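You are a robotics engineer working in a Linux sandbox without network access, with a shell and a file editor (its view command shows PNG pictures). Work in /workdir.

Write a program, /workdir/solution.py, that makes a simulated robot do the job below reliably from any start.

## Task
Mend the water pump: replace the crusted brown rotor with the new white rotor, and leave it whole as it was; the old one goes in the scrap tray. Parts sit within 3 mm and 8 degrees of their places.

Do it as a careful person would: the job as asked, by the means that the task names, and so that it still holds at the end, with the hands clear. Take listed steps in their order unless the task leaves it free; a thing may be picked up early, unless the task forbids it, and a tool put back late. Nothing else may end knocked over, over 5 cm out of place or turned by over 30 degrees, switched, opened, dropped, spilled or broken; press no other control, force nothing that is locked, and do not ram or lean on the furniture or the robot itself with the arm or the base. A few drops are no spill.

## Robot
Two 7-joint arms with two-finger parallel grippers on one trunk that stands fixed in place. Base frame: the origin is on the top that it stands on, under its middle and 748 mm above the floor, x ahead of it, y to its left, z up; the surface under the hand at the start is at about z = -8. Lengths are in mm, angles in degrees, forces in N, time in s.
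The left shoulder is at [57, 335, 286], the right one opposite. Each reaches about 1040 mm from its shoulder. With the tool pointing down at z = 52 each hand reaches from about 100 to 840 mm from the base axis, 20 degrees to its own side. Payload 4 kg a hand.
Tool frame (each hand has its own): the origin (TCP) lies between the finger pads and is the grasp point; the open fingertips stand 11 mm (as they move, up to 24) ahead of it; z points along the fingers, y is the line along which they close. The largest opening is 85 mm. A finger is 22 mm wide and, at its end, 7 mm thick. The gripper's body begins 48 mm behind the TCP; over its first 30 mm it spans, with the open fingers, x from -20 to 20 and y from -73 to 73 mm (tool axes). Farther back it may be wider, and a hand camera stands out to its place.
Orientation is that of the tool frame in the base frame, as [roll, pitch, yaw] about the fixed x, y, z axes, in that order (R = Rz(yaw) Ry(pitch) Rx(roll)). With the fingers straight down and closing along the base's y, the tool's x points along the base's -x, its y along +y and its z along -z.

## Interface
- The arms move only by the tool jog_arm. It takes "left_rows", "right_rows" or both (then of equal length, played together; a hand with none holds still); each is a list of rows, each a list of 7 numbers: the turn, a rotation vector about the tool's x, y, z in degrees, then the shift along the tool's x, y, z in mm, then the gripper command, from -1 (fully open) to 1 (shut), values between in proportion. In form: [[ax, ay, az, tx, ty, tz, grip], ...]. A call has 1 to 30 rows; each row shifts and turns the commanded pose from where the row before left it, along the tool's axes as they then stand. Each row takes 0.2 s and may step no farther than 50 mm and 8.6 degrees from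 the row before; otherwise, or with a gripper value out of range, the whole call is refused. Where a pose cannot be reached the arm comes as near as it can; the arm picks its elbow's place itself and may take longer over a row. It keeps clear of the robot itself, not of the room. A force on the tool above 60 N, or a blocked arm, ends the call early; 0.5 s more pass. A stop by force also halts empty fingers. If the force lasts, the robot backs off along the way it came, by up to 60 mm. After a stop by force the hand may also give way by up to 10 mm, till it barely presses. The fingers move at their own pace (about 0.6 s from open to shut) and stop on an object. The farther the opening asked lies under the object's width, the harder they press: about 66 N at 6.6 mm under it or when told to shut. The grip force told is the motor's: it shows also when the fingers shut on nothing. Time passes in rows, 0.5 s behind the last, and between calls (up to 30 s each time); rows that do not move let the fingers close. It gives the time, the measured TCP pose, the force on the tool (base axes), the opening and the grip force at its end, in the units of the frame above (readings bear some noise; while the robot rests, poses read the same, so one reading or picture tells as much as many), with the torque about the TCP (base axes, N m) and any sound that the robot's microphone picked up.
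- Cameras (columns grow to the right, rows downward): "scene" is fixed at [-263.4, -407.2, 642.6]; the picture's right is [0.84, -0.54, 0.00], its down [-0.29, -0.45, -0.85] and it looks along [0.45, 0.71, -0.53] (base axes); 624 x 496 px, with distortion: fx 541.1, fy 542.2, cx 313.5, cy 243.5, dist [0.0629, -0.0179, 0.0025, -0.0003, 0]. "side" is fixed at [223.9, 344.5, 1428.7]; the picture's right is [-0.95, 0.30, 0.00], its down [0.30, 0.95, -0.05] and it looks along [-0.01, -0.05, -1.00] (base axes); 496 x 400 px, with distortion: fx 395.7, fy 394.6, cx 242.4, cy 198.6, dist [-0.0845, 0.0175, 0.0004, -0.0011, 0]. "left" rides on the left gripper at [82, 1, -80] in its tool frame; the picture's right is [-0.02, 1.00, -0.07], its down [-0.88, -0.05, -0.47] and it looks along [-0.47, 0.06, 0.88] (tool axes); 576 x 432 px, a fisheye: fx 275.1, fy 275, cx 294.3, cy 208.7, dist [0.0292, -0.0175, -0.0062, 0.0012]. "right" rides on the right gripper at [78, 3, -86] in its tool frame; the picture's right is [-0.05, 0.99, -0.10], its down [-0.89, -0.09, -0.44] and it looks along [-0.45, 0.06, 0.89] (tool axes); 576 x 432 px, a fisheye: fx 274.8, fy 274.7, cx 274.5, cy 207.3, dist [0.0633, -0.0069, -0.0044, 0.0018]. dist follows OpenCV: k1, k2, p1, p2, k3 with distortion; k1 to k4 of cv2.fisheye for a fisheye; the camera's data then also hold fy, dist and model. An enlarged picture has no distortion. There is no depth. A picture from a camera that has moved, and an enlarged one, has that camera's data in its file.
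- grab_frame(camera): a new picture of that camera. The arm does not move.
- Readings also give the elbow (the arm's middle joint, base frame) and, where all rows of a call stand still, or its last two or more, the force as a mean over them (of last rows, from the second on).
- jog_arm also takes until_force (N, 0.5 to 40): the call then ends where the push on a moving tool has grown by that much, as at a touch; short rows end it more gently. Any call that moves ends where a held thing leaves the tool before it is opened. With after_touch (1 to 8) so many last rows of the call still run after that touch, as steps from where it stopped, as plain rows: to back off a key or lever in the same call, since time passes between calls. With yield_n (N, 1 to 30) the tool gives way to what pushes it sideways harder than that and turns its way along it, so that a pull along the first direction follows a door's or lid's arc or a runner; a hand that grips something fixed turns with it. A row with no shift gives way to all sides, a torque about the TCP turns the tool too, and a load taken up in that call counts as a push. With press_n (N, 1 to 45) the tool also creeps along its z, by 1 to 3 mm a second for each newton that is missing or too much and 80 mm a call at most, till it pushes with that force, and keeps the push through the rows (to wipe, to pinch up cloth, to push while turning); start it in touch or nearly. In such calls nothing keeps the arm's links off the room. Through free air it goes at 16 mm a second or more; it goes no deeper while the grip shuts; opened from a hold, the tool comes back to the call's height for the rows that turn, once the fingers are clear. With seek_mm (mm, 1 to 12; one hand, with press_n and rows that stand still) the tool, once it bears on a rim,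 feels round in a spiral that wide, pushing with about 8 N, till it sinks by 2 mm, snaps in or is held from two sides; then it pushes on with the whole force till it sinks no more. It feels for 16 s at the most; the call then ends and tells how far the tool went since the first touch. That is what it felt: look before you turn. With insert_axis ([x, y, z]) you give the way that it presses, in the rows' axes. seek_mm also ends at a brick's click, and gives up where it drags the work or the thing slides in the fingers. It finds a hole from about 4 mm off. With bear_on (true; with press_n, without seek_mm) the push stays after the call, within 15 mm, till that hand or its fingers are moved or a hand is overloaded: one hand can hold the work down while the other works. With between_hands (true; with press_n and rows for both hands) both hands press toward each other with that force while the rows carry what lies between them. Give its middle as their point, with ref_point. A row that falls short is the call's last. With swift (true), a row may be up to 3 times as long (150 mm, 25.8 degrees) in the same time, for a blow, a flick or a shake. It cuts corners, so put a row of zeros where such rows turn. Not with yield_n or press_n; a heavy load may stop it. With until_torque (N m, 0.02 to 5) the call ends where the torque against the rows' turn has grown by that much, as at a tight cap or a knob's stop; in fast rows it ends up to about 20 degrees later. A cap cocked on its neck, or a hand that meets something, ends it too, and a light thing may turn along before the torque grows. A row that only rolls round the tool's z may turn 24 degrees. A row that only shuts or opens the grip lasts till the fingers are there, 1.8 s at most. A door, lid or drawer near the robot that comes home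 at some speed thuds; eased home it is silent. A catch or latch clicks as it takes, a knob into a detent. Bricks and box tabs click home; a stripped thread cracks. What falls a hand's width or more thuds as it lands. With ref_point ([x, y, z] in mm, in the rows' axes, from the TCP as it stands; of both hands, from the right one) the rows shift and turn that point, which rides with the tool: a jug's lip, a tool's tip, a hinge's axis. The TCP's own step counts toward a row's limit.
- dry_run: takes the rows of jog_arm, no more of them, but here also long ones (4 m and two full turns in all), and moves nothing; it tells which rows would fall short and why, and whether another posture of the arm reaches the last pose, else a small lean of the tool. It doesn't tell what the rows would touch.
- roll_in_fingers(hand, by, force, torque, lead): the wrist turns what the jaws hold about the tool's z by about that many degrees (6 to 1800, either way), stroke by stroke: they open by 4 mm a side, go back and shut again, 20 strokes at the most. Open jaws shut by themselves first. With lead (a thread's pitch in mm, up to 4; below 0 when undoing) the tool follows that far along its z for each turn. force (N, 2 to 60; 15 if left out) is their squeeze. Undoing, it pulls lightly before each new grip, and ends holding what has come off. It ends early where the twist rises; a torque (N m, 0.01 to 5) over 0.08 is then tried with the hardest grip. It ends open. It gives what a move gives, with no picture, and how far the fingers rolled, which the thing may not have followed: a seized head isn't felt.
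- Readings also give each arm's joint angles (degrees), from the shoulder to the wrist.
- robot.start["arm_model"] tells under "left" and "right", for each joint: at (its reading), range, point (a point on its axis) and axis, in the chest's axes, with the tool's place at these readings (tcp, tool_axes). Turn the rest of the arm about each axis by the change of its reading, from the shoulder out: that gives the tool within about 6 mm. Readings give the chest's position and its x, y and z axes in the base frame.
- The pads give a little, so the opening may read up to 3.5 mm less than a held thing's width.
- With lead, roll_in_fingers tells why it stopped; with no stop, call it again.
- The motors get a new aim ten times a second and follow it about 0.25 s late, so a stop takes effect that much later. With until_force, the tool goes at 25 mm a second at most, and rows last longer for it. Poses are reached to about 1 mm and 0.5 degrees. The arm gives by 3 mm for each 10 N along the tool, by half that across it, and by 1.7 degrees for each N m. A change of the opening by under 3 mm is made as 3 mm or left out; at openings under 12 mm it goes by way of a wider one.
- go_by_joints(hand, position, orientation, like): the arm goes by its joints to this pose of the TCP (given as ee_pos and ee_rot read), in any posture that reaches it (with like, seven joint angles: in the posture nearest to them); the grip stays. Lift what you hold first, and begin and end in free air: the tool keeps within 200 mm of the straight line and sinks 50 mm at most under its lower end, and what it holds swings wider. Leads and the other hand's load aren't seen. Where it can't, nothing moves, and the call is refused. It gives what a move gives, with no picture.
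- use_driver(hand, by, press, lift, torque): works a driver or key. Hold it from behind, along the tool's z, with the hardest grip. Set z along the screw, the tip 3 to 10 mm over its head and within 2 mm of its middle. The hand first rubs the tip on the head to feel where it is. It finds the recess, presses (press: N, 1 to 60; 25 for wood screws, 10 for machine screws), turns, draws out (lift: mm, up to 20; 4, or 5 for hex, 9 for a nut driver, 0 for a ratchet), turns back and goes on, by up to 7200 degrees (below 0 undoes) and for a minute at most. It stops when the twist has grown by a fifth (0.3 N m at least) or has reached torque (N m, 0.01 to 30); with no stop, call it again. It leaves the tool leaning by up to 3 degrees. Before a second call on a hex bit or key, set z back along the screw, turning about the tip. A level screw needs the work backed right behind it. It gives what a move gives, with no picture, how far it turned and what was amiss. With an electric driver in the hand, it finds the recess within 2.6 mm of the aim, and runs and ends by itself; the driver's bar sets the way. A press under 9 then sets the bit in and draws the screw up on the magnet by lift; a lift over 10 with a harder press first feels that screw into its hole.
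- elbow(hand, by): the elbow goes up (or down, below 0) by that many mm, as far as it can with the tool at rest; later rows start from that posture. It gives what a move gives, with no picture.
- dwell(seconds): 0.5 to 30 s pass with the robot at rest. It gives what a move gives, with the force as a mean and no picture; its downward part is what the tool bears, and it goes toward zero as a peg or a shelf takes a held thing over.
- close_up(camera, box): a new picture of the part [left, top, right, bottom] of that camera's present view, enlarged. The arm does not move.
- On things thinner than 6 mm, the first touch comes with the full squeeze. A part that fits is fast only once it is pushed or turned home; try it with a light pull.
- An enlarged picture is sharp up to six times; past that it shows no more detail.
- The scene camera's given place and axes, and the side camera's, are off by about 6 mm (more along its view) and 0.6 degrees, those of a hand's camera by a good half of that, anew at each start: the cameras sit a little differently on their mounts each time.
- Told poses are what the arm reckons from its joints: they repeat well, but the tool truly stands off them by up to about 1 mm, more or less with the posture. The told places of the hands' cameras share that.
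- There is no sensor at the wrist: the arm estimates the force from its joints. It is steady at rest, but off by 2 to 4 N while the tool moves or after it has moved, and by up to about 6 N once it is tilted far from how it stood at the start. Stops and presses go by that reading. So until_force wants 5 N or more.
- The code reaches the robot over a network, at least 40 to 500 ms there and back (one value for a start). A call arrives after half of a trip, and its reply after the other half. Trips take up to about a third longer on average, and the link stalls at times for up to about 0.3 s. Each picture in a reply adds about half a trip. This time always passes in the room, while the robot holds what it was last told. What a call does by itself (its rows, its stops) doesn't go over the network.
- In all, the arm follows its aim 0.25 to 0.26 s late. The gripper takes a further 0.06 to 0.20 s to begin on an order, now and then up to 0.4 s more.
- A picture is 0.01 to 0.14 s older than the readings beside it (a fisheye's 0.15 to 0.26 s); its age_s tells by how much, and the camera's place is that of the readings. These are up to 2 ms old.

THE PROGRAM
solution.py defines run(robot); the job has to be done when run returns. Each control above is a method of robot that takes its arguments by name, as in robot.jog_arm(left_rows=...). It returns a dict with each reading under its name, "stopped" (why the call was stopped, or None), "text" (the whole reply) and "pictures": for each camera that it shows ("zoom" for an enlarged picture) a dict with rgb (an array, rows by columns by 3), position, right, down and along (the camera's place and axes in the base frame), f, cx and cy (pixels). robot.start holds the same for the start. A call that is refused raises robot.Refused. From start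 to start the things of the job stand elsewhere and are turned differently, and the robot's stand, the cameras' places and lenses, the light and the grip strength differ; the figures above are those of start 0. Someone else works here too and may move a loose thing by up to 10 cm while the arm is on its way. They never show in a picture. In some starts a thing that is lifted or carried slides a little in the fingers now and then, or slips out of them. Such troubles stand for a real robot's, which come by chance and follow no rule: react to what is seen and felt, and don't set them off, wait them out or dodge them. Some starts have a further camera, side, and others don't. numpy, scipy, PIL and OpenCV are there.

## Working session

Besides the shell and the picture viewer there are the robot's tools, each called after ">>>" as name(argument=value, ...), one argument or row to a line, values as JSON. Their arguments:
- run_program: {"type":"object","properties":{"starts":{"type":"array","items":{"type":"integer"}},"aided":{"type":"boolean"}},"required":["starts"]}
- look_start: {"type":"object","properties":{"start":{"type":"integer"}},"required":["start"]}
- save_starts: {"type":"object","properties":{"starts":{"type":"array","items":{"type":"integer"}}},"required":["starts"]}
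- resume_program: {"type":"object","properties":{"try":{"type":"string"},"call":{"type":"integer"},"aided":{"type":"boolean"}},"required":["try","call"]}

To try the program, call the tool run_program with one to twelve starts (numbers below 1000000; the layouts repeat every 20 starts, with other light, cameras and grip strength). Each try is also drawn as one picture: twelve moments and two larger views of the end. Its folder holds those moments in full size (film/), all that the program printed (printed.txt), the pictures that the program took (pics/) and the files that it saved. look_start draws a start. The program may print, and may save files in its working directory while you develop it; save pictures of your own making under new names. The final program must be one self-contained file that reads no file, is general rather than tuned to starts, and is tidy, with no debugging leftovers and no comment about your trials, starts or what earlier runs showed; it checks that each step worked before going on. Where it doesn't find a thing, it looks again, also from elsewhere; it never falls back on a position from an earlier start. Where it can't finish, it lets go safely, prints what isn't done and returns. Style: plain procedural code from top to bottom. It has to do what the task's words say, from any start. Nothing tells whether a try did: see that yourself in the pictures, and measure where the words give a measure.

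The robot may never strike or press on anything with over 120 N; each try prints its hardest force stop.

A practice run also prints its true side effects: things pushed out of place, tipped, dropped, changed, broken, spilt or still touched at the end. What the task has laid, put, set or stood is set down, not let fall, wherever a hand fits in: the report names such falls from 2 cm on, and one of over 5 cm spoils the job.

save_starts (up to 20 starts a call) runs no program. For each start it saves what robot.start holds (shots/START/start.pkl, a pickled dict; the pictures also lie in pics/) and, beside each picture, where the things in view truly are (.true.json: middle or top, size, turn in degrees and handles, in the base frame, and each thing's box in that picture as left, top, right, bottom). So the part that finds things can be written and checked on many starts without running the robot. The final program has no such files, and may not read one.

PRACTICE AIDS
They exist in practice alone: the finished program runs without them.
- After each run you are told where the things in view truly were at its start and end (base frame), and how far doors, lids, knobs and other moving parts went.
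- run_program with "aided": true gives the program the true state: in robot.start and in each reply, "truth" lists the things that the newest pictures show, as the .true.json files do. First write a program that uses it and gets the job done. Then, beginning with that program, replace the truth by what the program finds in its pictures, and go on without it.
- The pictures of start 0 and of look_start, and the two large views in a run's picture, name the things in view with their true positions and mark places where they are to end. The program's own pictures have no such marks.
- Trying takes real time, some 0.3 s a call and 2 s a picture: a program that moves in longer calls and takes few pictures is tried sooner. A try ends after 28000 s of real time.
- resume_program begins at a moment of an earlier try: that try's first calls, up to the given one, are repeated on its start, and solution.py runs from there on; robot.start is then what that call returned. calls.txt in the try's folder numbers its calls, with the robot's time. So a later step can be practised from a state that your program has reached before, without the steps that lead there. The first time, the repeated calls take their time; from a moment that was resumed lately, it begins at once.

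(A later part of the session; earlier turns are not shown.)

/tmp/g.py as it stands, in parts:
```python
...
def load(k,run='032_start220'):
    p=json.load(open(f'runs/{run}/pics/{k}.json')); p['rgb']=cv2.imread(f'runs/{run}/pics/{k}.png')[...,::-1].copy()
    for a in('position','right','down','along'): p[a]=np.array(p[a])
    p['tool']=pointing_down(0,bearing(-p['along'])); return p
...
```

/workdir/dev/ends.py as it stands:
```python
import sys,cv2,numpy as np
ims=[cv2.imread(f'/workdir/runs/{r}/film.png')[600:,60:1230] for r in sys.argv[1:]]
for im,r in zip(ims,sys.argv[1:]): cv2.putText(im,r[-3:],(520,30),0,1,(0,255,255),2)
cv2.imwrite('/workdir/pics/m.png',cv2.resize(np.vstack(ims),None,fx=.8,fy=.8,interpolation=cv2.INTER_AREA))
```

```bash
cd /workdir && sed -n 1200,1791p solution.py
```

```text
    near, radius = job.last_seen.get(name, job.pump[:2, 3]), PARTS[name]["radius"]
    depth = depth_in(chart(job, picture)) * within_arms(job)
    alone = patches(job.clutter | ~job.charted, 18 ** 2, 100 ** 2)
    doubt = abs(depth - radius - 3) + 0.2 * job.beyond.clip(0) - 6 * job.seen - 8 * alone
    choices = [rated(on_map(doubt, spot), footing(job, picture, name, spot)) for spot in peaks(depth, 9, 45)]
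    choices = [choice for choice in sorted(choices, key=first)[:5] if choice[0] < 8 + len(tried)]
    if name in job.last_seen:
        newly_covered = patches(opened((depth > 0) & closed(job.seen, 14), 0.6 * radius), 0, 90 ** 2) & ~alone
        hideouts = [rated(5, place) for place in nooks(job, picture)]
        hideouts += [rated(4, footing(job, picture, name, spot)) for spot in peaks(depth_in(newly_covered), 8, 60)]
        choices += [choice for choice in hideouts if choice[0] < 9 + len(tried) / 8]
    return [place for _, place in sorted(choices, key=first)]


def glimpses(job, name, near):
    """Places where the fixed cameras show a loose part."""
    for camera in sorted(set(job.robot.start["pictures"]) - set(HANDS)):
        wide = call(job, "grab_frame", camera=camera)["pictures"][camera]
        things = ~bare_table(*top_view(job, wide)) & ~hidden_by(job, wide, blocks(job), 10)
        on_table = within_arms(job) & ((job.beyond < 30) | ~job.charted)
        depth = depth_in(patches(opened(things, 7), 18 ** 2, 110 ** 2)) * on_table
        spots = sorted(peaks(depth, 9, 45), key=lambda spot: np.linalg.norm(spot - near))
        for place in (footing(job, wide, name, spot) for spot in spots[:8]):
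            if in_frame(wide, project(wide, place), 6):
                score, pose = identify(job, with_edges(zoom(job, camera, wide, place + [0, 0, 20], 55)), name, place)
                if score > FOUND - 0.05:
                    job.last_seen[name] = pose[:2, 3]
                    yield pose[:2, 3]


def inspect(job, name, pose):
    """Fit a part anew from close by, allowing that it leans on something. Gives its pose, or None."""
    part = visible(job, name)
    middle = middle_of(part, pose)
    hand = send_lookout(job, middle, 110) or send_lookout(job, middle, 200)
    pictures = hand and mountings(job, hand, close_picture(job, hand, middle, 50))
    if not pictures:
        return None
    fits = [(*best_fit(part, spun(name, pose), picture, 10, (1, 0)), picture) for picture in pictures]
    score, found, picture = max(fits, key=first)
    if score < SURE:
        tips = [pose[:3, :2] @ tip for tip in itertools.product(range(-32, 33, 8), repeat=2) if np.hypot(*tip) < 33]
        starts = [nudged(part, pose, np.r_[0, 0, z, tip]) for tip in tips for z in (-8, 0, 8)]
        leaning = best_fit(part, spun(name, best_fit(part, starts, picture, 14, (6, 6))[1]), picture, 2, (6, 6))
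        score, found = max((score, found), (leaning[0] - 0.06, leaning[1]), key=first)
    return found if plausible(job, name, (score, found), picture)[0] > FOUND + 0.03 else None


def on_pump(job, name):
    """Whether a part that was lost over the pump has dropped into its seat, or is stuck on the way there."""
    seat = shifted(job.pump, z=PARTS[name]["seat"])
    job.fitted.insert(0, name)
    try:
        pose = inspect(job, name, shifted(seat, z=8))
    finally:
        job.fitted.remove(name)
    if pose is not None and pose[2, 3] < seat[2, 3] + 4 and tilt_of(pose) < 6:
        job.fitted.insert(0, name)
    elif pose is not None:
        job.loose[name] = pose
    return pose is not None


def recognise(job, hand, names, place):
    """The best (match, pose, name) of some parts in a new picture of a place."""
    pictures = mountings(job, hand, close_picture(job, hand, place + [0, 0, 20], 55))
    return max(((*identify(job, picture, name, place), name) for name in names for picture in pictures),
               key=first, default=(0, None, None))


def search(job, names, near, views):
    """Search the table for any of some parts; gives the name of the one that is found."""
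    tried = list(job.empty)
    for hand, wide in roam(job, near, views):
        fits = []
        for place in likely_places(job, wide, names[0], tried):
            if not fits or fits[-1][0] < SURE - 0.08:
                tried.append(place)
                fits.append(recognise(job, hand, names, place))
        for score, pose, name in sorted(filter(first, fits), key=first, reverse=True)[:3]:
            if score < SURE:
                worth_it = score > FOUND - 0.08 + 0.003 * np.clip(on_map(job.beyond, pose[:, 3]), 0, 60)
                pose = inspect(job, name, pose) if worth_it else None
            if pose is not None:
                job.loose[name], job.last_seen[name] = pose, pose[:2, 3]
                chart(job, wide)
                return name
    raise Missing(f"the {names[0]} is nowhere to be seen")


def find_part(job, name):
    """Find a part that isn't accounted for. The cover and the ring may turn out to have parted."""
    pump = job.pump[:2, 3]
    near, pieces = job.last_seen.get(name, pump), ["cover", "filter ring"] * ("halves" in PARTS[name])
    from_pump = np.linalg.norm(near - pump) if name in job.last_seen else np.inf
    if from_pump < 40 and on_pump(job, name):
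        return
    over_pump = [pump - CAMERA_OUT * turned(z=arm_bearing(job, job.main, pump))[:2, 0]] * int(from_pump < 200)
    found = search(job, [name, *pieces], near, itertools.chain(over_pump, glimpses(job, name, near)))
    if found != name:
        job.to_fit[-2:-1] = pieces
        job.last_seen.update({piece: near for piece in pieces if piece != found})
        raise Mishap("the ring has come off the cover")


def find_strays(job):
    for name in ["old rotor", *job.to_fit]:
        if name not in [*job.fitted, *job.loose, *map(first, job.held.values())]:
            find_part(job, name)


# ---------------------------------------------------------------- taking and putting parts

def whereabouts(job, name):
    return shifted(job.pump, z=PARTS[name]["seat"]) if name in job.fitted else job.loose[name]


def in_tray(job, name):
    return name in job.loose and beside((*job.tray, 0, 0), middle_of(PARTS[name], job.loose[name])) < -10


def endwise(load):
    """Whether the fingers close along the axis of a part that has this pose in the tool frame."""
    return abs(load[1, 2]) > 0.7


def width_of(name, load):
    """The part's width between the pads."""
    part = PARTS[name]
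    if endwise(load):
        return part["height"]
    by_stem = "stem" in part and apply(np.linalg.inv(load), [0, 0, 20])[2] < part["stem"] + 6
    return 2 * part["tubes"][0][1] if by_stem else part["width"]


def awkwardness(job, hand, name, tool, load):
    """A cost for gripping or leaving a part at a tool pose: little room for the hand or the arm, a long turn of
    the wrist, a lean. After setbacks, chance adds to it, so that other poses get their turn."""
    balls = np.vstack([hand_balls(width_of(name, load) + spare) for spare in (0, SPARE - job.daring)])
    skip = ("pump", *job.fitted) if name in job.fitted else (name,)
    if over_table(job, tool, balls) < 2.5 or not in_reach(job, hand, [tool, shifted(tool, z=HOVER + 15)], 4):
        return np.inf
    room = clearance(job, [shifted(tool, z=z) for z in np.linspace(0, HOVER, 4)], balls, skip)
    trunk, other_arm = (from_arm(job, hand, tool, place) for place in (np.zeros(2), job.shoulder[other(hand)]))
    wrist = apply(tool, [0, 0, -HAND_LENGTH])
    if room < 0.5 - job.daring or trunk < 25 or wrist[0] < -120:
        return np.inf
    turn, lean = abs(arm_posture(job, hand, [tool])[2][0]), 180 - tilt_of(tool)
    sideways = abs(tool[:3, 2] @ turned(z=arm_bearing(job, hand, tool[:, 3]))[:, 1])
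    forearm = np.linspace(wrist, elbow_at(job, hand, tool), 8)
    overhang = np.minimum(on_map(job.beyond, forearm) + 60, TALLEST + 45 - forearm[:, 2]).max()
    beyond = beyond_table(job, tool)
    crowding = (12 * max(0, 12 - room) + 2 * max(0, 130 - trunk) + max(0, 220 - other_arm) + max(0, -wrist[0])
                + max(0, beyond + lean) / 2 + 2 * np.clip(beyond + 25, 0, 60) + 4 * max(0, overhang))
    return crowding + turn / 2 + lean + 40 * sideways + job.chance.uniform(0, 25) * max(0, job.setbacks - 1)


def handiest(choices, costs):
    return [choices[i] for i in np.argsort(costs)[:10] if costs[i] < np.inf]


def approaches(job, hand, name, pose, manner):
    """Ways to close on a part: the grip's height on it, the bite, the tool's axes and their lean from the best."""
    part, tilt, heading = PARTS[name], tilt_of(pose), bearing(pose[:, 2])
    if manner != "anyhow" and (manner == "straight") != (tilt < 6):
        return
    best = (tilt if tilt < 110 else tilt - 90) / 2 * (manner == "righting")
    if 6 < tilt < 174:
        ways = [(heading, -1), (heading + 180, 1)]
    elif "vanes" in part:
        ways = [(bearing(pose[:, 0]) + turn, 1) for turn in range(0, 360, 60 if manner == "straight" else 15)]
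    else:
        yaws = arm_bearing(job, hand, job.pump[:, 3]) + np.arange(0, 360, 20)
        ways = itertools.product(yaws, (1, -1) if best else (1,))
    for (yaw, side), lean in itertools.product(ways, (0,) if manner == "straight" else (0, 6, -6, 12, -12, 24, -24)):
        axes = pointing_down(0, yaw, side * (best + lean))[:3, :3]
        yield part["hold" if manner == "straight" else "waist"], part["bite"], axes, lean
        if manner == "anyhow" and "stem" in part and tilt > 55:
            yield part["stem"], part["bite"], axes, lean
    if manner == "anyhow" and 55 < tilt < 125:
        for side, lean in itertools.product((1, -1), range(-48, 49, 12)):
            axes = turned(z=heading + 90 * side) @ turned(x=180 + side * (tilt - 90)) @ turned(y=lean)
            yield part["height"] / 2, 2.5, axes, lean


def grips(job, hand, name, pose, manner):
    """Tool poses in which the hand can grip a part, the handiest first. The manner is "straight" from above,
    "righting" (leaning so that the part can be turned up by a quarter) or "anyhow"."""
    tools, costs = [], []
    for height, bite, axes, lean in approaches(job, hand, name, pose, manner):
        tool = make_pose(apply(pose, [0, 0, height]), axes)
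        width = width_of(name, shifted(np.linalg.inv(tool) @ pose, z=20))
        tool = tool @ make_pose([0, 0, bite - fingertip(width)])
        standing = shifted(np.linalg.inv(pose) @ tool, z=job.table)
        if manner != "righting" or tilt_of(pose) > 110 or over_table(job, standing, hand_balls(width)) > 3:
            tools.append(tool)
            costs.append(awkwardness(job, hand, name, tool, np.linalg.inv(tool) @ pose) + 3 * abs(lean))
    return handiest(tools, costs)


def forget(job, name, pose):
    """Note that a part isn't at a pose after all, so that it is searched for."""
    job.loose.pop(name, None)
    job.facing[name] = bearing(pose[:, 0])
    job.empty.append(np.r_[middle_of(PARTS[name], pose)[:2], job.table])


def look_again(job, hand, name, pose, span):
    """A part's exact pose, close to where it was."""
    score, found = sight(job, hand, name, pose, span, tips=(0, 5, -5) * (name in job.last_seen))
    if score < FOUND:
        forget(job, name, pose)
        raise Mishap(f"the {name} isn't where it was")
    if name in job.loose:
        job.loose[name] = found
    return found


def grasp(job, hand, name, manner):
    """Close a hand on a part; tells whether the hand could get at it."""
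    part, pose = PARTS[name], whereabouts(job, name)
    if not calibrated(job, hand) and grips(job, hand, name, pose, manner):
        pose = calibrate(job, hand, name, job.loose.pop(name))
        job.loose[name] = pose
    for _ in range(3):
        tool = next((tool for tool in grips(job, hand, name, pose, manner)
                     if travel(job, hand, shifted(tool, z=HOVER), [tool])), None)
        if tool is None:
            return False
        grip, width = np.linalg.inv(pose) @ tool, width_of(name, np.linalg.inv(tool) @ pose)
        set_opening(job, hand, width + SPARE - job.daring)
        before, pose = pose, look_again(job, hand, name, pose, 12)
        if np.all(np.array(apart(before, pose)) < [4, 10]):
            break
    settle(job, hand, shifted(pose @ grip, z=HOVER), 1)
    if move(job, hand, pose @ grip, 5, until_force=9):
        raise Mishap(f"the fingers met something on their way to the {name}")
    jog(job, hand, [job.aim[hand]])
    score, seen = sight(job, hand, name, pose, 4, tips=(0, 5, -5) * (name in job.last_seen))
    if score > FOUND:
        pose = seen
    elif not job.setbacks:
        raise Mishap(f"the {name} doesn't show between the fingers")
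    settle(job, hand, pose @ grip)
    set_opening(job, hand, width - 12)
    if abs(gap(job, hand) - width) > 4.5:
        set_opening(job, hand, width + SPARE - job.daring)
        forget(job, name, pose)
        raise Mishap(f"the fingers missed the {name}")
    if name in job.fitted:
        job.pump[:2, 3] = (job.pump[:2, 3] + pose[:2, 3]) / 2
        job.fitted.remove(name)
    job.loose.pop(name, None)
    job.held[hand] = name, np.linalg.inv(tool_pose(job, hand)) @ pose
    job.daring = 0
    move(job, hand, shifted(job.aim[hand], z=16), 2.5)
    move(job, hand, shifted(job.aim[hand], z=part["guide"]), 8)
    return True


def check_load(job, hand):
    """See how the held part sits in the fingers now; tells whether that could be made out."""
    name, load = job.held[hand]
    if gap(job, hand) < job.opening[hand] + 1.6:
        lose(job, hand)
    score, pose = sight(job, hand, name, tool_pose(job, hand) @ load, 14, tips=range(-28, 29, 4))
    if score > FOUND:
        job.held[hand] = name, np.linalg.inv(tool_pose(job, hand)) @ pose
    return score > FOUND


def held_firmly(job, hand):
    """Whether the fingers are as far apart as the held part is wide."""
    return abs(gap(job, hand) - width_of(*job.held[hand])) < 4.5


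def held_straight(job, hand):
    """Whether the held part is upright in the fingers, with their tips high enough to put it into the pump."""
    name, load = job.held[hand]
    part = PARTS[name]
    corners = apply(np.linalg.inv(load), finger_corners(part["width"]))
    return held_firmly(job, hand) and tilt_of(load) > 165 and corners[:, 2].min() > part["hold"] - part["bite"] - 2.8


def placing(job, hand, place, yaw, tip=0):
    """The tool pose, at a yaw, that rests the held part on a place, upright or tipped over."""
    name, load = job.held[hand]
    turn = turned(z=yaw) @ turned(y=tip) @ turned(z=-bearing(load[0 if endwise(load) else 1]) - 90)
    return resting(name, place, turn) @ np.linalg.inv(load)


def tips_clear(job, hand, tool, place):
    """The tool pose, raised if the part sits so deep in the fingers that their tips would meet the place first."""
    lowest = apply(tool, finger_corners(gap(job, hand)))[:, 2].min()
    return shifted(tool, z=np.clip(place[2] + 3 - lowest, 0, 20))


def let_go(job, hand):
    name, load = job.held.pop(hand)
    job.last_seen[name] = (tool_pose(job, hand) @ load)[:2, 3]
    set_opening(job, hand, width_of(name, load) + SPARE)
    move(job, hand, shifted(job.aim[hand], z=HOVER), 15)


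def lower(job, hand, place, yaw, tip):
    """Bring the held part down on a place, till it is felt to bear."""
    slack = (4 if check_load(job, hand) else 22) + 8 * max(0, job.setbacks - 1)
    tool = tips_clear(job, hand, placing(job, hand, place, yaw, tip), place)
    move(job, hand, shifted(tool, z=LOW))
    touched = move(job, hand, shifted(tool, z=7), 5, until_force=9) or feel_down(job, hand, shifted(tool, z=-9))
    if not touched or offset(job, hand, tool)[2] > slack:
        raise Mishap(f"the {job.held[hand][0]} found no footing")


def rest_on(job, hand, places, lying):
    """Stand or lay the held part on one of some places, the first preferred; tells whether the hand got to any."""
    name, load = job.held[hand]
    tips = np.outer(PARTS[name]["rests"], [1, -1]).ravel() if lying else (0, 11, -11)
    choices, costs = [], []
    for (rank, place), yaw, tip in itertools.product(enumerate(places), range(0, 360, 20), tips):
        tool = placing(job, hand, place, yaw, tip)
        raised = tips_clear(job, hand, tool, place)
        cost = awkwardness(job, hand, name, raised, load) + 6 * rank + 8 * abs(tip) + 20 * (raised - tool)[2, 3]
        if cost < np.inf and (not lying or name == "old rotor" or grips(job, hand, name, tool @ load, "righting")):
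            choices.append((raised, place, yaw, tip))
            costs.append(cost)
    for tool, place, yaw, tip in handiest(choices, costs):
        try:
            if not travel(job, hand, shifted(tool, z=LOW + 5), [tool]):
                continue
            lower(job, hand, place, yaw, tip)
        except Mishap:
            job.shunned.append(place[:2])
            raise
        job.loose[name] = placing(job, hand, place, yaw, tip * lying) @ job.held[hand][1]
        let_go(job, hand)
        return True
    return False


def put_down(job, hand, places):
    """Leave the held part on one of some places: upright if it can be done, though the old rotor may stay lying."""
    name, load = job.held[hand]
    lying = name == "old rotor" and tilt_of(job.aim[hand] @ load) > 45
    return rest_on(job, hand, places, lying) or rest_on(job, hand, places, not lying)


def free_spots(job, hands):
    """Places with plenty of bare table round them that the hands can reach, the best first."""
    room = depth_in(job.seen & ~job.clutter & (job.beyond < 0))
    for block in blocks(job):
        room = np.minimum(room, beside(block, MAP) - 0.1 * min(block[6], 400))
    worth = room.clip(0, 75) - 0.1 * np.linalg.norm(MAP - job.pump[:2, 3], axis=2)
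    worth -= 0.2 * (MAP[..., 0] - 300).clip(0) + 0.5 * (110 - MAP[..., 0]).clip(0)
    for place in job.shunned:
        worth -= 0.5 * (110 - np.linalg.norm(MAP - place, axis=2)).clip(0)
    for hand in hands:
        worth -= 0.5 * (abs(np.linalg.norm(MAP - job.shoulder[hand][:2], axis=2) - 470) - 120).clip(0)
    spots = itertools.islice(peaks(np.where(room > 36, worth, -999), -999, 45), 14)
    return [np.r_[spot, job.table] for spot in spots]


def park(job, *takers):
    """Leave what is held on a free spot, where its holder and the takers can reach it."""
    for hand, (name, _) in list(job.held.items()):
        if not put_down(job, hand, free_spots(job, {hand, *takers})):
            raise Mishap(f"there is no room for the {name}")


def take(job, hands, name):
    """Grip a part in the best manner that one of the hands can; gives that hand, or None."""
    manners = ("straight", "anyhow", "righting") if name == "old rotor" else ("straight", "righting", "anyhow")
    return next((hand for manner in manners for hand in hands if grasp(job, hand, name, manner)), None)


def clear_round(job, name, place):
    """Move away the loose part next to one that no hand can get at. With no such part, dare to come closer to
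    other things: the map errs on the safe side, and the fingers feel their way."""
    job.shunned.append(place)
    others = [(np.linalg.norm(pose[:2, 3] - place), part) for part, pose in job.loose.items() if part != name]
    for distance, neighbour in sorted(others):
        if distance < 120 and not in_tray(job, neighbour):
            pose = inspect(job, neighbour, job.loose.pop(neighbour))
            if pose is None:
                raise Mishap(f"the {neighbour} isn't where it was")
            job.loose[neighbour] = pose
            if take(job, lookouts(job, pose[:2, 3]), neighbour):
                park(job, job.main)
                return
    job.relief[np.linalg.norm(MAP - place, axis=2) < 150] -= 15
    job.daring = min(job.daring + 1.5, SPARE / 2)


def pick_up(job, hand, name):
    """Take a part with a hand, or else with the other one; gives the hand that has it."""
    for _ in range(7):
        pose = whereabouts(job, name)
        holder = take(job, [job.main] if name in job.fitted else [hand, other(hand)], name)
        if holder:
            if holder != hand and (tilt_of(pose) < 6 or name == "old rotor"):
                job.shunned.append(pose[:2, 3])
            return holder
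        clear_round(job, name, pose[:2, 3])
    raise Mishap(f"no hand can get at the {name}")


def fetch(job, name):
    """Get a part upright into the main hand, gripped from above; till that can be done, either hand moves it."""
    for _ in range(7):
        if job.main in job.held and job.held[job.main][0] == name and held_straight(job, job.main):
            return
        park(job, job.main)
        pick_up(job, job.main, name)
    raise Mishap(f"the {name} can't be stood up")


# ---------------------------------------------------------------- the steps of the job

def open_pump(job):
    """Pull off what lies over the old rotor, from the top down, and stand it on the table."""
    park(job)
    for name in job.fitted[:-1]:
        pick_up(job, job.main, name)
        park(job)


def scrap_old_rotor(job):
    """Set the old rotor down in the middle of the tray, till it is seen there."""
    name = "old rotor"
    park(job)
    for _ in range(6):
        find_tray(job)
        job.scrapped = in_tray(job, name) and (job.scrapped or job.setbacks > 3)
        if job.scrapped:
            return
        place = np.array([*job.tray[:2], job.table + TRAY_FLOOR])
        tool = pointing_down(place + [0, 0, 57], arm_bearing(job, job.main, place))
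        hand = job.main if in_reach(job, job.main, [tool], 10) else other(job.main)
        holder = pick_up(job, hand, name)
        job.scrapped = put_down(job, holder, [place])
        if job.scrapped:
            look_again(job, holder, name, job.loose[name], 6)
        else:
            park(job, hand)
    raise Mishap("the old rotor doesn't get into the scrap tray")


def insert(job, name):
    """Lower a part into its seat in the pump, turned as it was, and let it go."""
    hand, part = job.main, PARTS[name]
    fetch(job, name)
    seat, way = shifted(job.pump, z=part["seat"]), arm_bearing(job, hand, job.pump[:, 3])
    turn = wrap(yaw_and_swing(seat @ np.linalg.inv(job.held[hand][1]))[0] - way)
    for yaw in (way + ((turn + 30) % 60 - 30 if "vanes" in part else turn), way):
        tool = placing(job, hand, seat[:3, 3], yaw)
        if travel(job, hand, shifted(tool, z=part["guide"] + 16), [tool]):
            break
    else:
        raise Mishap("the pump is out of reach")
    check_load(job, hand)
    if not held_straight(job, hand):
        raise Mishap(f"the {name} has slid in the fingers")
    tool = placing(job, hand, seat[:3, 3], yaw)
    settle(job, hand, shifted(tool, z=part["guide"] + 4))
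    for _ in range(2):
        if offset(job, hand, tool)[2] > 3:
            feel_down(job, hand, shifted(tool, z=-3), 8)
    if offset(job, hand, tool)[2] > 3:
        jog(job, hand, [job.aim[hand]] * 10, press_n=9, seek_mm=4)
        if offset(job, hand, tool)[2] > 3:
            # The part below may be the cause, or may come loose as this one is drawn back: fit that anew.
            job.to_fit[:0] = job.fitted[:1]
            raise Mishap(f"the {name} doesn't go in")
        job.pump[:2, 3] += offset(job, hand, tool)[:2] / 2
        move(job, hand, shifted(job.aim[hand], z=3))
    let_go(job, hand)
    job.fitted.insert(0, name)


def push_home(job, name):
    """Press on a part in the pump with shut fingers, and feel that its top is as low as it should be."""
    hand, part = job.main, PARTS[name]
    top = apply(job.pump, [0, 0, part["seat"] + part["height"]])
    tool = pointing_down(top + [0, 0, fingertip(0)], yaw_and_swing(job.aim[hand])[0])
    set_opening(job, hand, 0)
    if not travel(job, hand, shifted(tool, z=10), [tool]):
        raise Mishap("the pump is out of reach")
    if not feel_down(job, hand, shifted(tool, z=-9)):
        job.fitted.remove(name)
        raise Mishap(f"the {name} isn't in the pump")
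    if offset(job, hand, tool)[2] < 3.5:
        jog(job, hand, [job.aim[hand]] * 10, press_n=44)
    proud = offset(job, hand, tool)[2]
    move(job, hand, shifted(tool, z=HOVER), 8)
    if proud > (1.5 if job.heard[-1:] == ["snap"] or "snaps" not in part else 0.4):
        raise Mishap(f"the {name} doesn't go home")


def close_pump(job):
    """Fit the new rotor, and then what lay over the old one, from the bottom up."""
    while job.to_fit:
        name = job.to_fit[0]
        job.heard.clear()
        insert(job, name)
        push_home(job, name)
        job.to_fit.remove(name)
        job.setbacks = 0


def lift_hands(job):
    for hand in HANDS:
        job.aim[hand] = tool_pose(job, hand)
        if job.aim[hand][2, 3] < CRUISE - 20:
            with suppress(Mishap):
                move(job, hand, shifted(job.aim[hand], z=min(HOVER, CRUISE - job.aim[hand][2, 3])), 8)


def attempt(job, step):
    """Do a step; if it goes wrong, find what has strayed and do it again from there."""
    job.setbacks = 0
    for tries_left in reversed(range(TRIES)):
        try:
            if job.setbacks:
                lift_hands(job)
            if step not in (find_pump, find_tray):
                find_strays(job)
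            step(job)
            return
        except Mishap as mishap:
            job.setbacks = min(job.setbacks + 1, 5)
            if not tries_left or isinstance(mishap, Missing):
                raise


def withdraw(job):
    """Set down whatever is still held, and take the hands clear."""
    lift_hands(job)
    with suppress(Mishap):
        park(job)
    for hand in list(job.held):
        with suppress(Mishap):
            feel_down(job, hand, shifted(job.aim[hand], z=job.table - job.aim[hand][2, 3]))
            let_go(job, hand)
    lift_hands(job)


def begin(robot):
    """All that the program keeps in mind while it works."""
    nowhere = np.zeros(MAP.shape[:2], bool)
    job = SimpleNamespace(
        robot=robot, readings=dict(robot.start), heard=[], setbacks=0, daring=0, chance=np.random.default_rng(0),
        # Each arm: its commanded pose and opening, its camera, its build, and where it has met something.
        aim={}, opening={}, lens={}, mount={}, shoulder={}, roll_sign={}, bumps={}, drawn_in=set(),
        # The table: its height, what stands on it, and the layers of its map.
        table=-8.0, pump=None, tray=None, charted=nowhere.copy(), seen=nowhere.copy(), clutter=nowhere.copy(),
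        beyond=np.ones(nowhere.shape), relief=None, shunned=[], empty=[],
        # The parts: in a hand, on the table, in the pump (from the top down), and still to be fitted.
        held={}, loose={}, last_seen={}, facing={}, fitted=["strainer", "cover with the ring", "old rotor"],
        to_fit=["new rotor", "cover with the ring", "strainer"], scrapped=False)
    chest = make_pose(robot.start["chest position"], np.array(robot.start["chest axes"]).T)
    for hand in HANDS:
        arm = robot.start["arm_model"][hand]
        job.aim[hand], job.opening[hand] = tool_pose(job, hand), 85
        job.mount[hand], job.bumps[hand] = np.zeros(6), []
        job.shoulder[hand] = apply(chest, [*arm["point"][0][:2], arm["point"][1][2]])
        job.roll_sign[hand] = -np.sign(np.dot(arm["axis"][6], arm["tool_axes"][2]))
    job.main = min(HANDS, key=lambda hand: abs(job.aim[hand][1, 3]))
    for hand in (other(job.main), job.main):
        job.lens[hand] = wide_picture(job, hand)
    for picture in robot.start["pictures"].values():
        job.tray = job.tray or tray_in(job, picture)
    for picture in job.lens.values():
        chart(job, picture)
    return job


def run(robot):
    job = begin(robot)
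    try:
        draw_in(job, job.main)
        attempt(job, find_pump)
        attempt(job, find_tray)
        attempt(job, open_pump)
        attempt(job, scrap_old_rotor)
        attempt(job, close_pump)
        attempt(job, scrap_old_rotor)    # only a look, unless someone has moved it meanwhile
        print("The pump is mended and the old rotor is in the scrap tray.")
    except Exception as why:
        undone = ["the old rotor isn't in the scrap tray"] * (not in_tray(job, "old rotor"))
        undone += [f"the {name} isn't fitted" for name in job.to_fit]
        print(f"Stopped, as {why}. Not done: {'; '.join(undone) or 'the last check'}.")
    withdraw(job)
```

View /workdir/runs/041_start334/film.png

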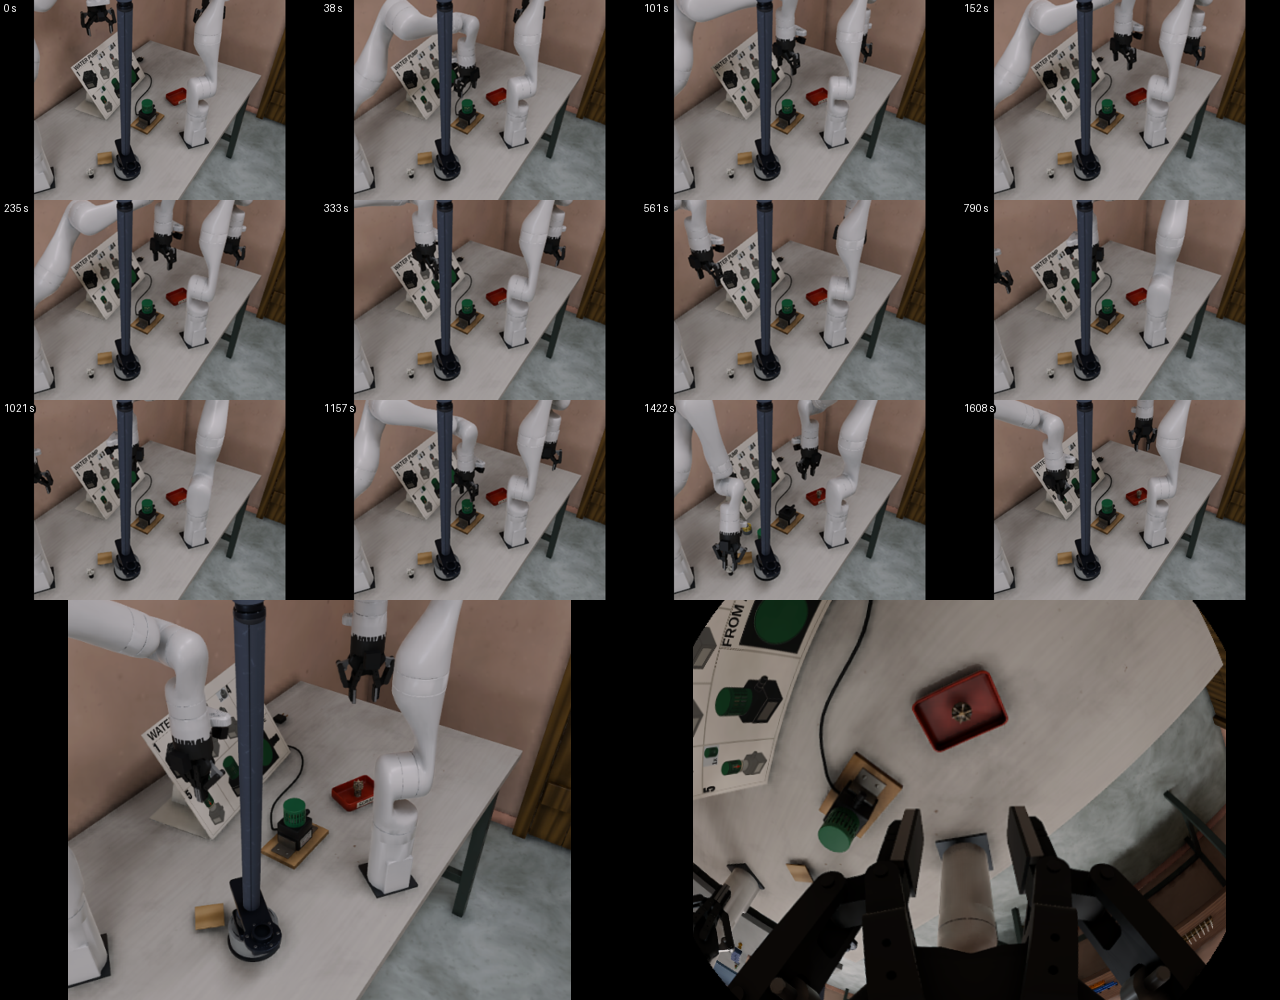

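```bash
cd /workdir && python dev/ends.py 041_start337 041_start338 041_start339; ls runs/041_start334 runs/041_start334/film; head -c 1500 runs/041_start334/calls.txt; echo; grep -l -i "left the tool" runs/04[01]_*/calls.txt
```

```text
runs/041_start334:
calls.txt
film
film.png
pics
printed.txt
solution.py

runs/041_start334/film:
00_0s.png
01_38s.png
02_101s.png
03_152s.png
04_235s.png
05_333s.png
06_561s.png
07_790s.png
08_1021s.png
09_1157s.png
10_1422s.png
11_1608s.png
1 0.3 s grab_frame
2 0.9 s grab_frame
3 4.8 s go_by_joints
4 6.1 s dry_run
5 10.2 s jog_arm
6 10.7 s grab_frame
7 11.6 s close_up
8 13.7 s dry_run
9 16.1 s jog_arm
10 16.5 s close_up
11 17.8 s dry_run
12 20.1 s jog_arm
13 20.6 s close_up
14 23.3 s jog_arm
15 23.9 s dry_run
16 25.6 s jog_arm
17 30.8 s jog_arm
18 32.1 s jog_arm
19 33.8 s jog_arm
20 34.2 s dry_run
21 38.4 s jog_arm
22 38.8 s close_up
23 42.4 s go_by_joints
24 42.8 s dry_run
25 47.4 s jog_arm
26 47.8 s close_up
27 50.7 s go_by_joints
28 51.1 s dry_run
29 55.7 s jog_arm
30 56.1 s close_up
31 59.1 s go_by_joints
32 59.5 s dry_run
33 63.7 s jog_arm
34 64.2 s close_up
35 67.4 s go_by_joints
36 67.8 s dry_run
37 70.2 s jog_arm
38 70.6 s grab_frame
39 74.3 s go_by_joints
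40 74.7 s dry_run
41 78.5 s jog_arm
42 81.3 s go_by_joints
43 81.8 s dry_run
44 87.1 s jog_arm
45 87.5 s grab_frame
46 89.0 s dry_run
47 91.9 s jog_arm
48 94.9 s go_by_joints
49 95.4 s dry_run
50 99.1 s jog_arm
51 99.5 s grab_frame
52 100.7 s close_up
53 104.0 s close_up
54 107.4 s close_up
55 110.3 s grab_frame
56 111.1 s close_up
57 114.2 s close_up
58 117.6 s close_up
59 119.0 s grab_frame
60 119.8 s close_up
61 125.8 s close_up
62 131.7 s close_up
63 138.7 s go_by_joints
64 139.2 s dry_run
65 141.1 s jog_arm
66 141.6 s dry_run
67 143.7 s jog_arm
68 144.1 s grab_frame
69 145.3 s close_up
70 152.3 s close_up
71 159.2 s close_up
72 166.2 s close_up
73 173.4 s close_up
74 180.2 s close_up
75 183.5 s close_up
76 186.8 s close_up
77 193.6 s close_up
78 2
```

View /workdir/pics/m.png

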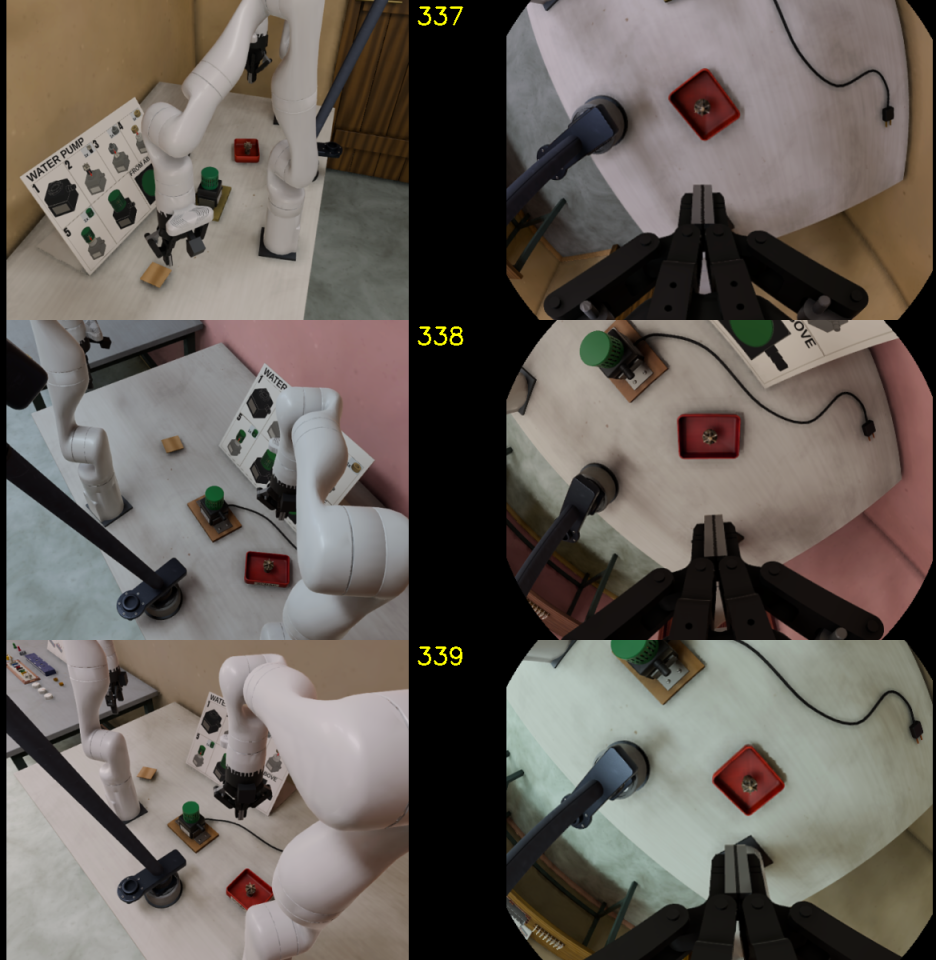

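```bash
cd /workdir && awk '$4=="grab_frame"{printf "%s@%s ", $1,$2}' runs/041_start334/calls.txt; echo; ls runs/041_start334/pics | grep -v json | grep -v zoom | tr '\n' ' '; echo; python - <<'E'
import json,glob,os
for f in sorted(glob.glob('runs/041_start334/pics/*.json')):
    if 'zoom' in f or 'true' in f: continue
    d=json.load(open(f)); print(os.path.basename(f), [round(x) for x in d['position']], [round(x,2) for x in d['along']])
E
for r in runs/03[0-9]_* runs/04*; do s=${r##*start}; if [ $((s%20)) = 14 ] || [ $((s%20)) = 0 ]; then echo $r $(tail -1 $r/calls.txt); fi; done; cat dev/dbg.py; cat L
```

```text
1@0.3 2@0.9 6@10.7 38@70.6 45@87.5 51@99.5 55@110.3 59@119.0 68@144.1 94@294.5 110@391.9 118@430.5 139@584.0 173@755.7 192@1098.5 203@1123.4 255@1230.4 282@1279.8 328@1378.3 444@1607.7 
000_left.png 000_right.png 000_scene.png 000_side.png 001_right.png 002_left.png 007_left.png 048_left.png 057_right.png 064_left.png 070_scene.png 075_side.png 086_left.png 122_left.png 143_left.png 153_right.png 178_left.png 217_right.png 242_scene.png 253_right.png 307_right.png 334_right.png 382_right.png 501_right.png 
000_left.json [375, -27, 470] [0.42, 0.0, -0.91]
000_right.json [287, -510, 452] [0.48, -0.01, -0.87]
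000_scene.json [-702, 132, 947] [0.72, -0.26, -0.65]
000_side.json [200, -219, 1062] [-0.0, 0.11, -0.99]
001_right.json [287, -510, 452] [0.48, -0.01, -0.87]
002_left.json [375, -28, 470] [0.42, 0.0, -0.91]
007_left.json [400, -254, 385] [-0.14, 0.39, -0.91]
048_left.json [266, -251, 388] [-0.15, 0.4, -0.91]
057_right.json [431, -409, 385] [-0.47, 0.11, -0.87]
064_left.json [266, -250, 388] [-0.15, 0.39, -0.91]
070_scene.json [-702, 132, 947] [0.72, -0.26, -0.65]
075_side.json [200, -219, 1062] [-0.0, 0.11, -0.99]
086_left.json [278, -328, 388] [-0.14, 0.39, -0.91]
122_left.json [282, -96, 388] [-0.16, 0.38, -0.91]
143_left.json [310, 72, 387] [-0.25, 0.33, -0.91]
153_right.json [362, -543, 384] [-0.36, 0.33, -0.88]
178_left.json [280, -329, 388] [-0.14, 0.4, -0.91]
217_right.json [257, -33, 384] [-0.28, -0.4, -0.87]
242_scene.json [-702, 132, 947] [0.72, -0.26, -0.65]
253_right.json [151, 214, 384] [0.02, -0.48, -0.88]
307_right.json [430, -402, 384] [-0.48, 0.1, -0.87]
334_right.json [429, -401, 385] [-0.48, 0.1, -0.87]
382_right.json [430, -403, 384] [-0.47, 0.1, -0.87]
501_right.json [430, -399, 384] [-0.48, 0.1, -0.87]
runs/030_start194 290 437.4 s grab_frame
runs/030_start200 257 391.0 s grab_frame
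runs/031_start214 789 1685.2 s jog_arm
runs/031_start234 297 496.2 s grab_frame
runs/032_start220 215 427.2 s grab_frame
runs/033_start220 360 685.2 s grab_frame
runs/033_start254 340 662.8 s grab_frame
runs/034_start254 119 252.0 s jog_arm
runs/034_start260 367 648.7 s grab_frame
runs/035_start254 355 795.6 s grab_frame
runs/037_start274 292 448.1 s grab_frame
runs/037_start280 253 448.6 s grab_frame
runs/038_start294 328 685.9 s grab_frame
runs/038_start300 316 539.8 s grab_frame
runs/040_start320 300 690.1 s grab_frame
runs/041_start334 444 1607.7 s grab_frame
runs/041_start340 266 429.2 s grab_frame




# ================= development logging
import sys, pickle, time as _time, os
_D = SimpleNamespace(n=0, k=0, f=None, mishaps=[], t=0, truth={}, heard=[])
def _fmt(a):
    if isinstance(a, np.ndarray) and a.shape == (4, 4):
        down = a[2, 2] < -0.3
        return "<%.1f %.1f %.1f y%.0f t%.1f>" % (*a[:3, 3], bearing(a[:, 0]), tilt_of(a))
    if isinstance(a, (np.ndarray, tuple, list)):
        try: return "[" + " ".join("%.1f" % v for v in np.ravel(a)) + "]"
        except Exception: return str(a)
    if isinstance(a, float): return "%.2f" % a
    return str(a)
def log(*a):
    if _D.f is None: _D.f = open("log.txt", "w")
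    _D.f.write("%d " % _D.n + " ".join(_fmt(x) for x in a) + "\n"); _D.f.flush()
def log_call(job, control, arguments, r):
    _D.job = job; _D.n += 1; _D.t = r.get("time", _D.t)
    for t in r.get("truth", []) if r.get("pictures") else []: _D.truth[t["name"]] = (_D.n, t)
    if control in ("grab_frame", "close_up"): return
    if control == "dry_run":
        if "fall short" in r["text"]: log("  .dry", r["text"][:260].replace("\n", " "))
        return
    h = arguments.get("hand") or ("left" if "left_rows" in arguments else "right")
    heard = [l for l in r["text"].split("\n") if l.startswith("heard")]
    if heard: _D.heard.append("%d:%s" % (_D.n, heard[0][7:30]))
    why = (r.get("stopped") or "")
    log("  .", control[:3], h[0], "t%.0f" % _D.t, len(arguments.get(h + "_rows", [])), tool_pose(job, h), "F", r[h + "_ft_force"], "g%.1f" % gap(job, h),
        "q3=%.0f q7=%.0f" % tuple(r[h + "_joint angles"][2::4]), "e%.0f" % np.linalg.norm(job.shoulder[h] + arm_joints(job, h, tool_pose(job, h)[None])[0][0] - r[h + "_elbow"]), "UF" if "as was asked" in why else why[:200], *heard)
_TN = {"new rotor": "new white rotor", "old rotor": "crusted brown rotor", "cover with the ring": "chamber cover", "cover": "chamber cover"}
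def log_fit(job, tag, name, picture, fit, guess):
    _D.k += 1
    n, t = _D.truth.get(_TN.get(name, name), (0, None))
    log("fit%d" % _D.k, tag, name, float(fit[0]), fit[1], "d", fit[1][:3, 3] - guess[:3, 3], *(["TRUE", t["centre"], t["yaw"], t["tilt"]] if t and n == _D.n else []))
    if picture is not None:
        p = {k: v for k, v in picture.items() if k not in ("slope", "maps")}
        pickle.dump((_D.n, tag, name, name in job.fitted, p, fit, guess, job.table), open("f%03d.pkl" % _D.k, "wb"))
def log_map(job, picture, spots):
    tint, shown = top_view(job, picture); im = np.clip(np.exp(tint) * 170, 0, 255).astype(np.uint8) * shown[..., None]
    im[job.seen, 1] = np.maximum(70, np.minimum(255, im[job.seen, 1] * 1.25)); im[job.clutter, 0] = 255; im[job.beyond > 0, 2] = 200
    for i, s in enumerate(spots): cv2.putText(im, str(i), tuple(int(v) for v in ((s[:2] - MAP_CORNER) / CELL)[::-1]), 0, 0.5, (0, 0, 255), 1)
    cv2.imwrite("map%03d.png" % _D.n, im[::-1, ::-1, ::-1]); log("spots", *spots[:6])
def log_mishap():
    e = sys.exc_info()[1]; log("MISHAP", e); _D.mishaps.append("%d:%s" % (_D.n, str(e)[:50]))
    if any(w in str(e) for w in ("no hand", "no room", "can't be", "doesn't get")) and len(_D.mishaps) < 8:
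        pickle.dump({k: v for k, v in vars(_D.job).items() if k != "robot"}, open("job%03d.pkl" % _D.n, "wb"))
def log_end(job):
    print("calls", _D.n, "t", _D.t, "| mishaps", *[m.replace(" left the fingers", " L").replace("the ", "") for m in _D.mishaps[:9]])

DROPS, SEED = 2, 0
_D.drops = 0; _D.dropped = []; _D.rng = None
_call0 = call
def call(job, control, **a):
    if _D.rng is None: _D.rng = np.random.default_rng(int(abs(job.robot.start["pictures"].get("scene", {"position": [1]})["position"][0]) * 1000) + SEED)
    hand = next(iter(job.held), None)
    rows = a.get("%s_rows" % hand)
    if control == "jog_arm" and rows and _D.drops < DROPS:
        p = (1 / 20 if "rotor" in job.held[hand][0] else 1 / 200) / (1 + 8 * _D.dropped.count(job.held[hand][0]))
        for k, row in enumerate(rows):
            if np.linalg.norm(row[3:6]) > 4 and _D.rng.random() < p * (1.5 if np.linalg.norm(row[3:6]) > 9 else 0.4 * (k > 2)):
                rows = [list(r) for r in rows[:k + 2]]; grip = rows[0][6]
                for r in rows[k:]: r[6] = 1 - 2 * (gap(job, hand) + 5) / 85
                _call0(job, control, **{hand + "_rows": rows})
                r = dict(_call0(job, control, **{hand + "_rows": [[0] * 6 + [grip]]}))
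                if gap(job, hand) > job.opening[hand] + 4:
                    r["stopped"] = "dev drop failed"; return r
                _D.drops += 1; _D.dropped.append(job.held[hand][0]); log("DEV DROP", job.held[hand][0], tool_pose(job, hand))
                r["stopped"] = "the held thing left the tool"; return r
    return _call0(job, control, **a)
#!/bin/bash
awk -v a=$2 -v b=$3 '$1>=a && $1<=b' /workdir/runs/$1/log.txt | grep -v "scores\|spots\|identify.* 0\.[0-4][0-9] <" | sed 's/F \[[^]]*\] //; s/; the commanded.*//' | cut -c1-${4:-170}; echo
```

```bash
cd /workdir && cmp solution.py final_a.py && cmp solution.py runs/041_start334/solution.py && echo same; python - <<'E'
import cv2,glob,numpy as np,os
fs=sorted(glob.glob('runs/041_start334/pics/*.png'))
pick=[f for f in fs if 70<=int(os.path.basename(f)[:3])<=86 or 242<=int(os.path.basename(f)[:3])<=256]
ims=[]
for f in pick:
    im=cv2.resize(cv2.imread(f),(220,190)); cv2.putText(im,os.path.basename(f)[:-4],(3,14),0,.45,(0,255,255),1); ims.append(im)
while len(ims)%5: ims.append(ims[0]*0)
cv2.imwrite('pics/s334.png',np.vstack([np.hstack(ims[i:i+5]) for i in range(0,len(ims),5)]))
E
awk '$1>=139 && $1<=215 {printf "%s@%d:%s ", $1,$2,substr($4,1,4)}' runs/041_start334/calls.txt
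```

```text
same
139@584:grab 140@585:clos 141@591:clos 142@598:clos 143@605:clos 144@612:clos 145@619:clos 146@626:clos 147@632:clos 148@639:clos 149@646:clos 150@653:clos 151@656:clos 152@659:clos 153@666:clos 154@672:clos 155@679:clos 156@686:clos 157@692:clos 158@699:clos 159@706:clos 160@712:clos 161@719:clos 162@725:clos 163@732:dry_ 164@736:jog_ 165@740:go_b 166@740:dry_ 167@742:jog_ 168@742:dry_ 169@745:jog_ 170@752:go_b 171@752:dry_ 172@755:jog_ 173@755:grab 174@756:clos 175@773:clos 176@790:clos 177@807:clos 178@824:clos 179@843:clos 180@862:clos 181@882:clos 182@902:clos 183@921:clos 184@941:clos 185@961:clos 186@980:clos 187@1001:clos 188@1020:clos 189@1040:clos 190@1060:clos 191@1079:clos 192@1098:grab 193@1099:clos 194@1106:clos 195@1107:dry_ 196@1110:jog_ 197@1112:go_b 198@1113:dry_ 199@1115:jog_ 200@1118:go_b 201@1119:dry_ 202@1123:jog_ 203@1123:grab 204@1124:clos 205@1133:dry_ 206@1136:jog_ 207@1143:go_b 208@1144:dry_ 209@1146:jog_ 210@1151:go_b 211@1152:dry_ 212@1155:jog_ 213@1156:jog_ 214@1157:clos 215@1159:jog_ 
```

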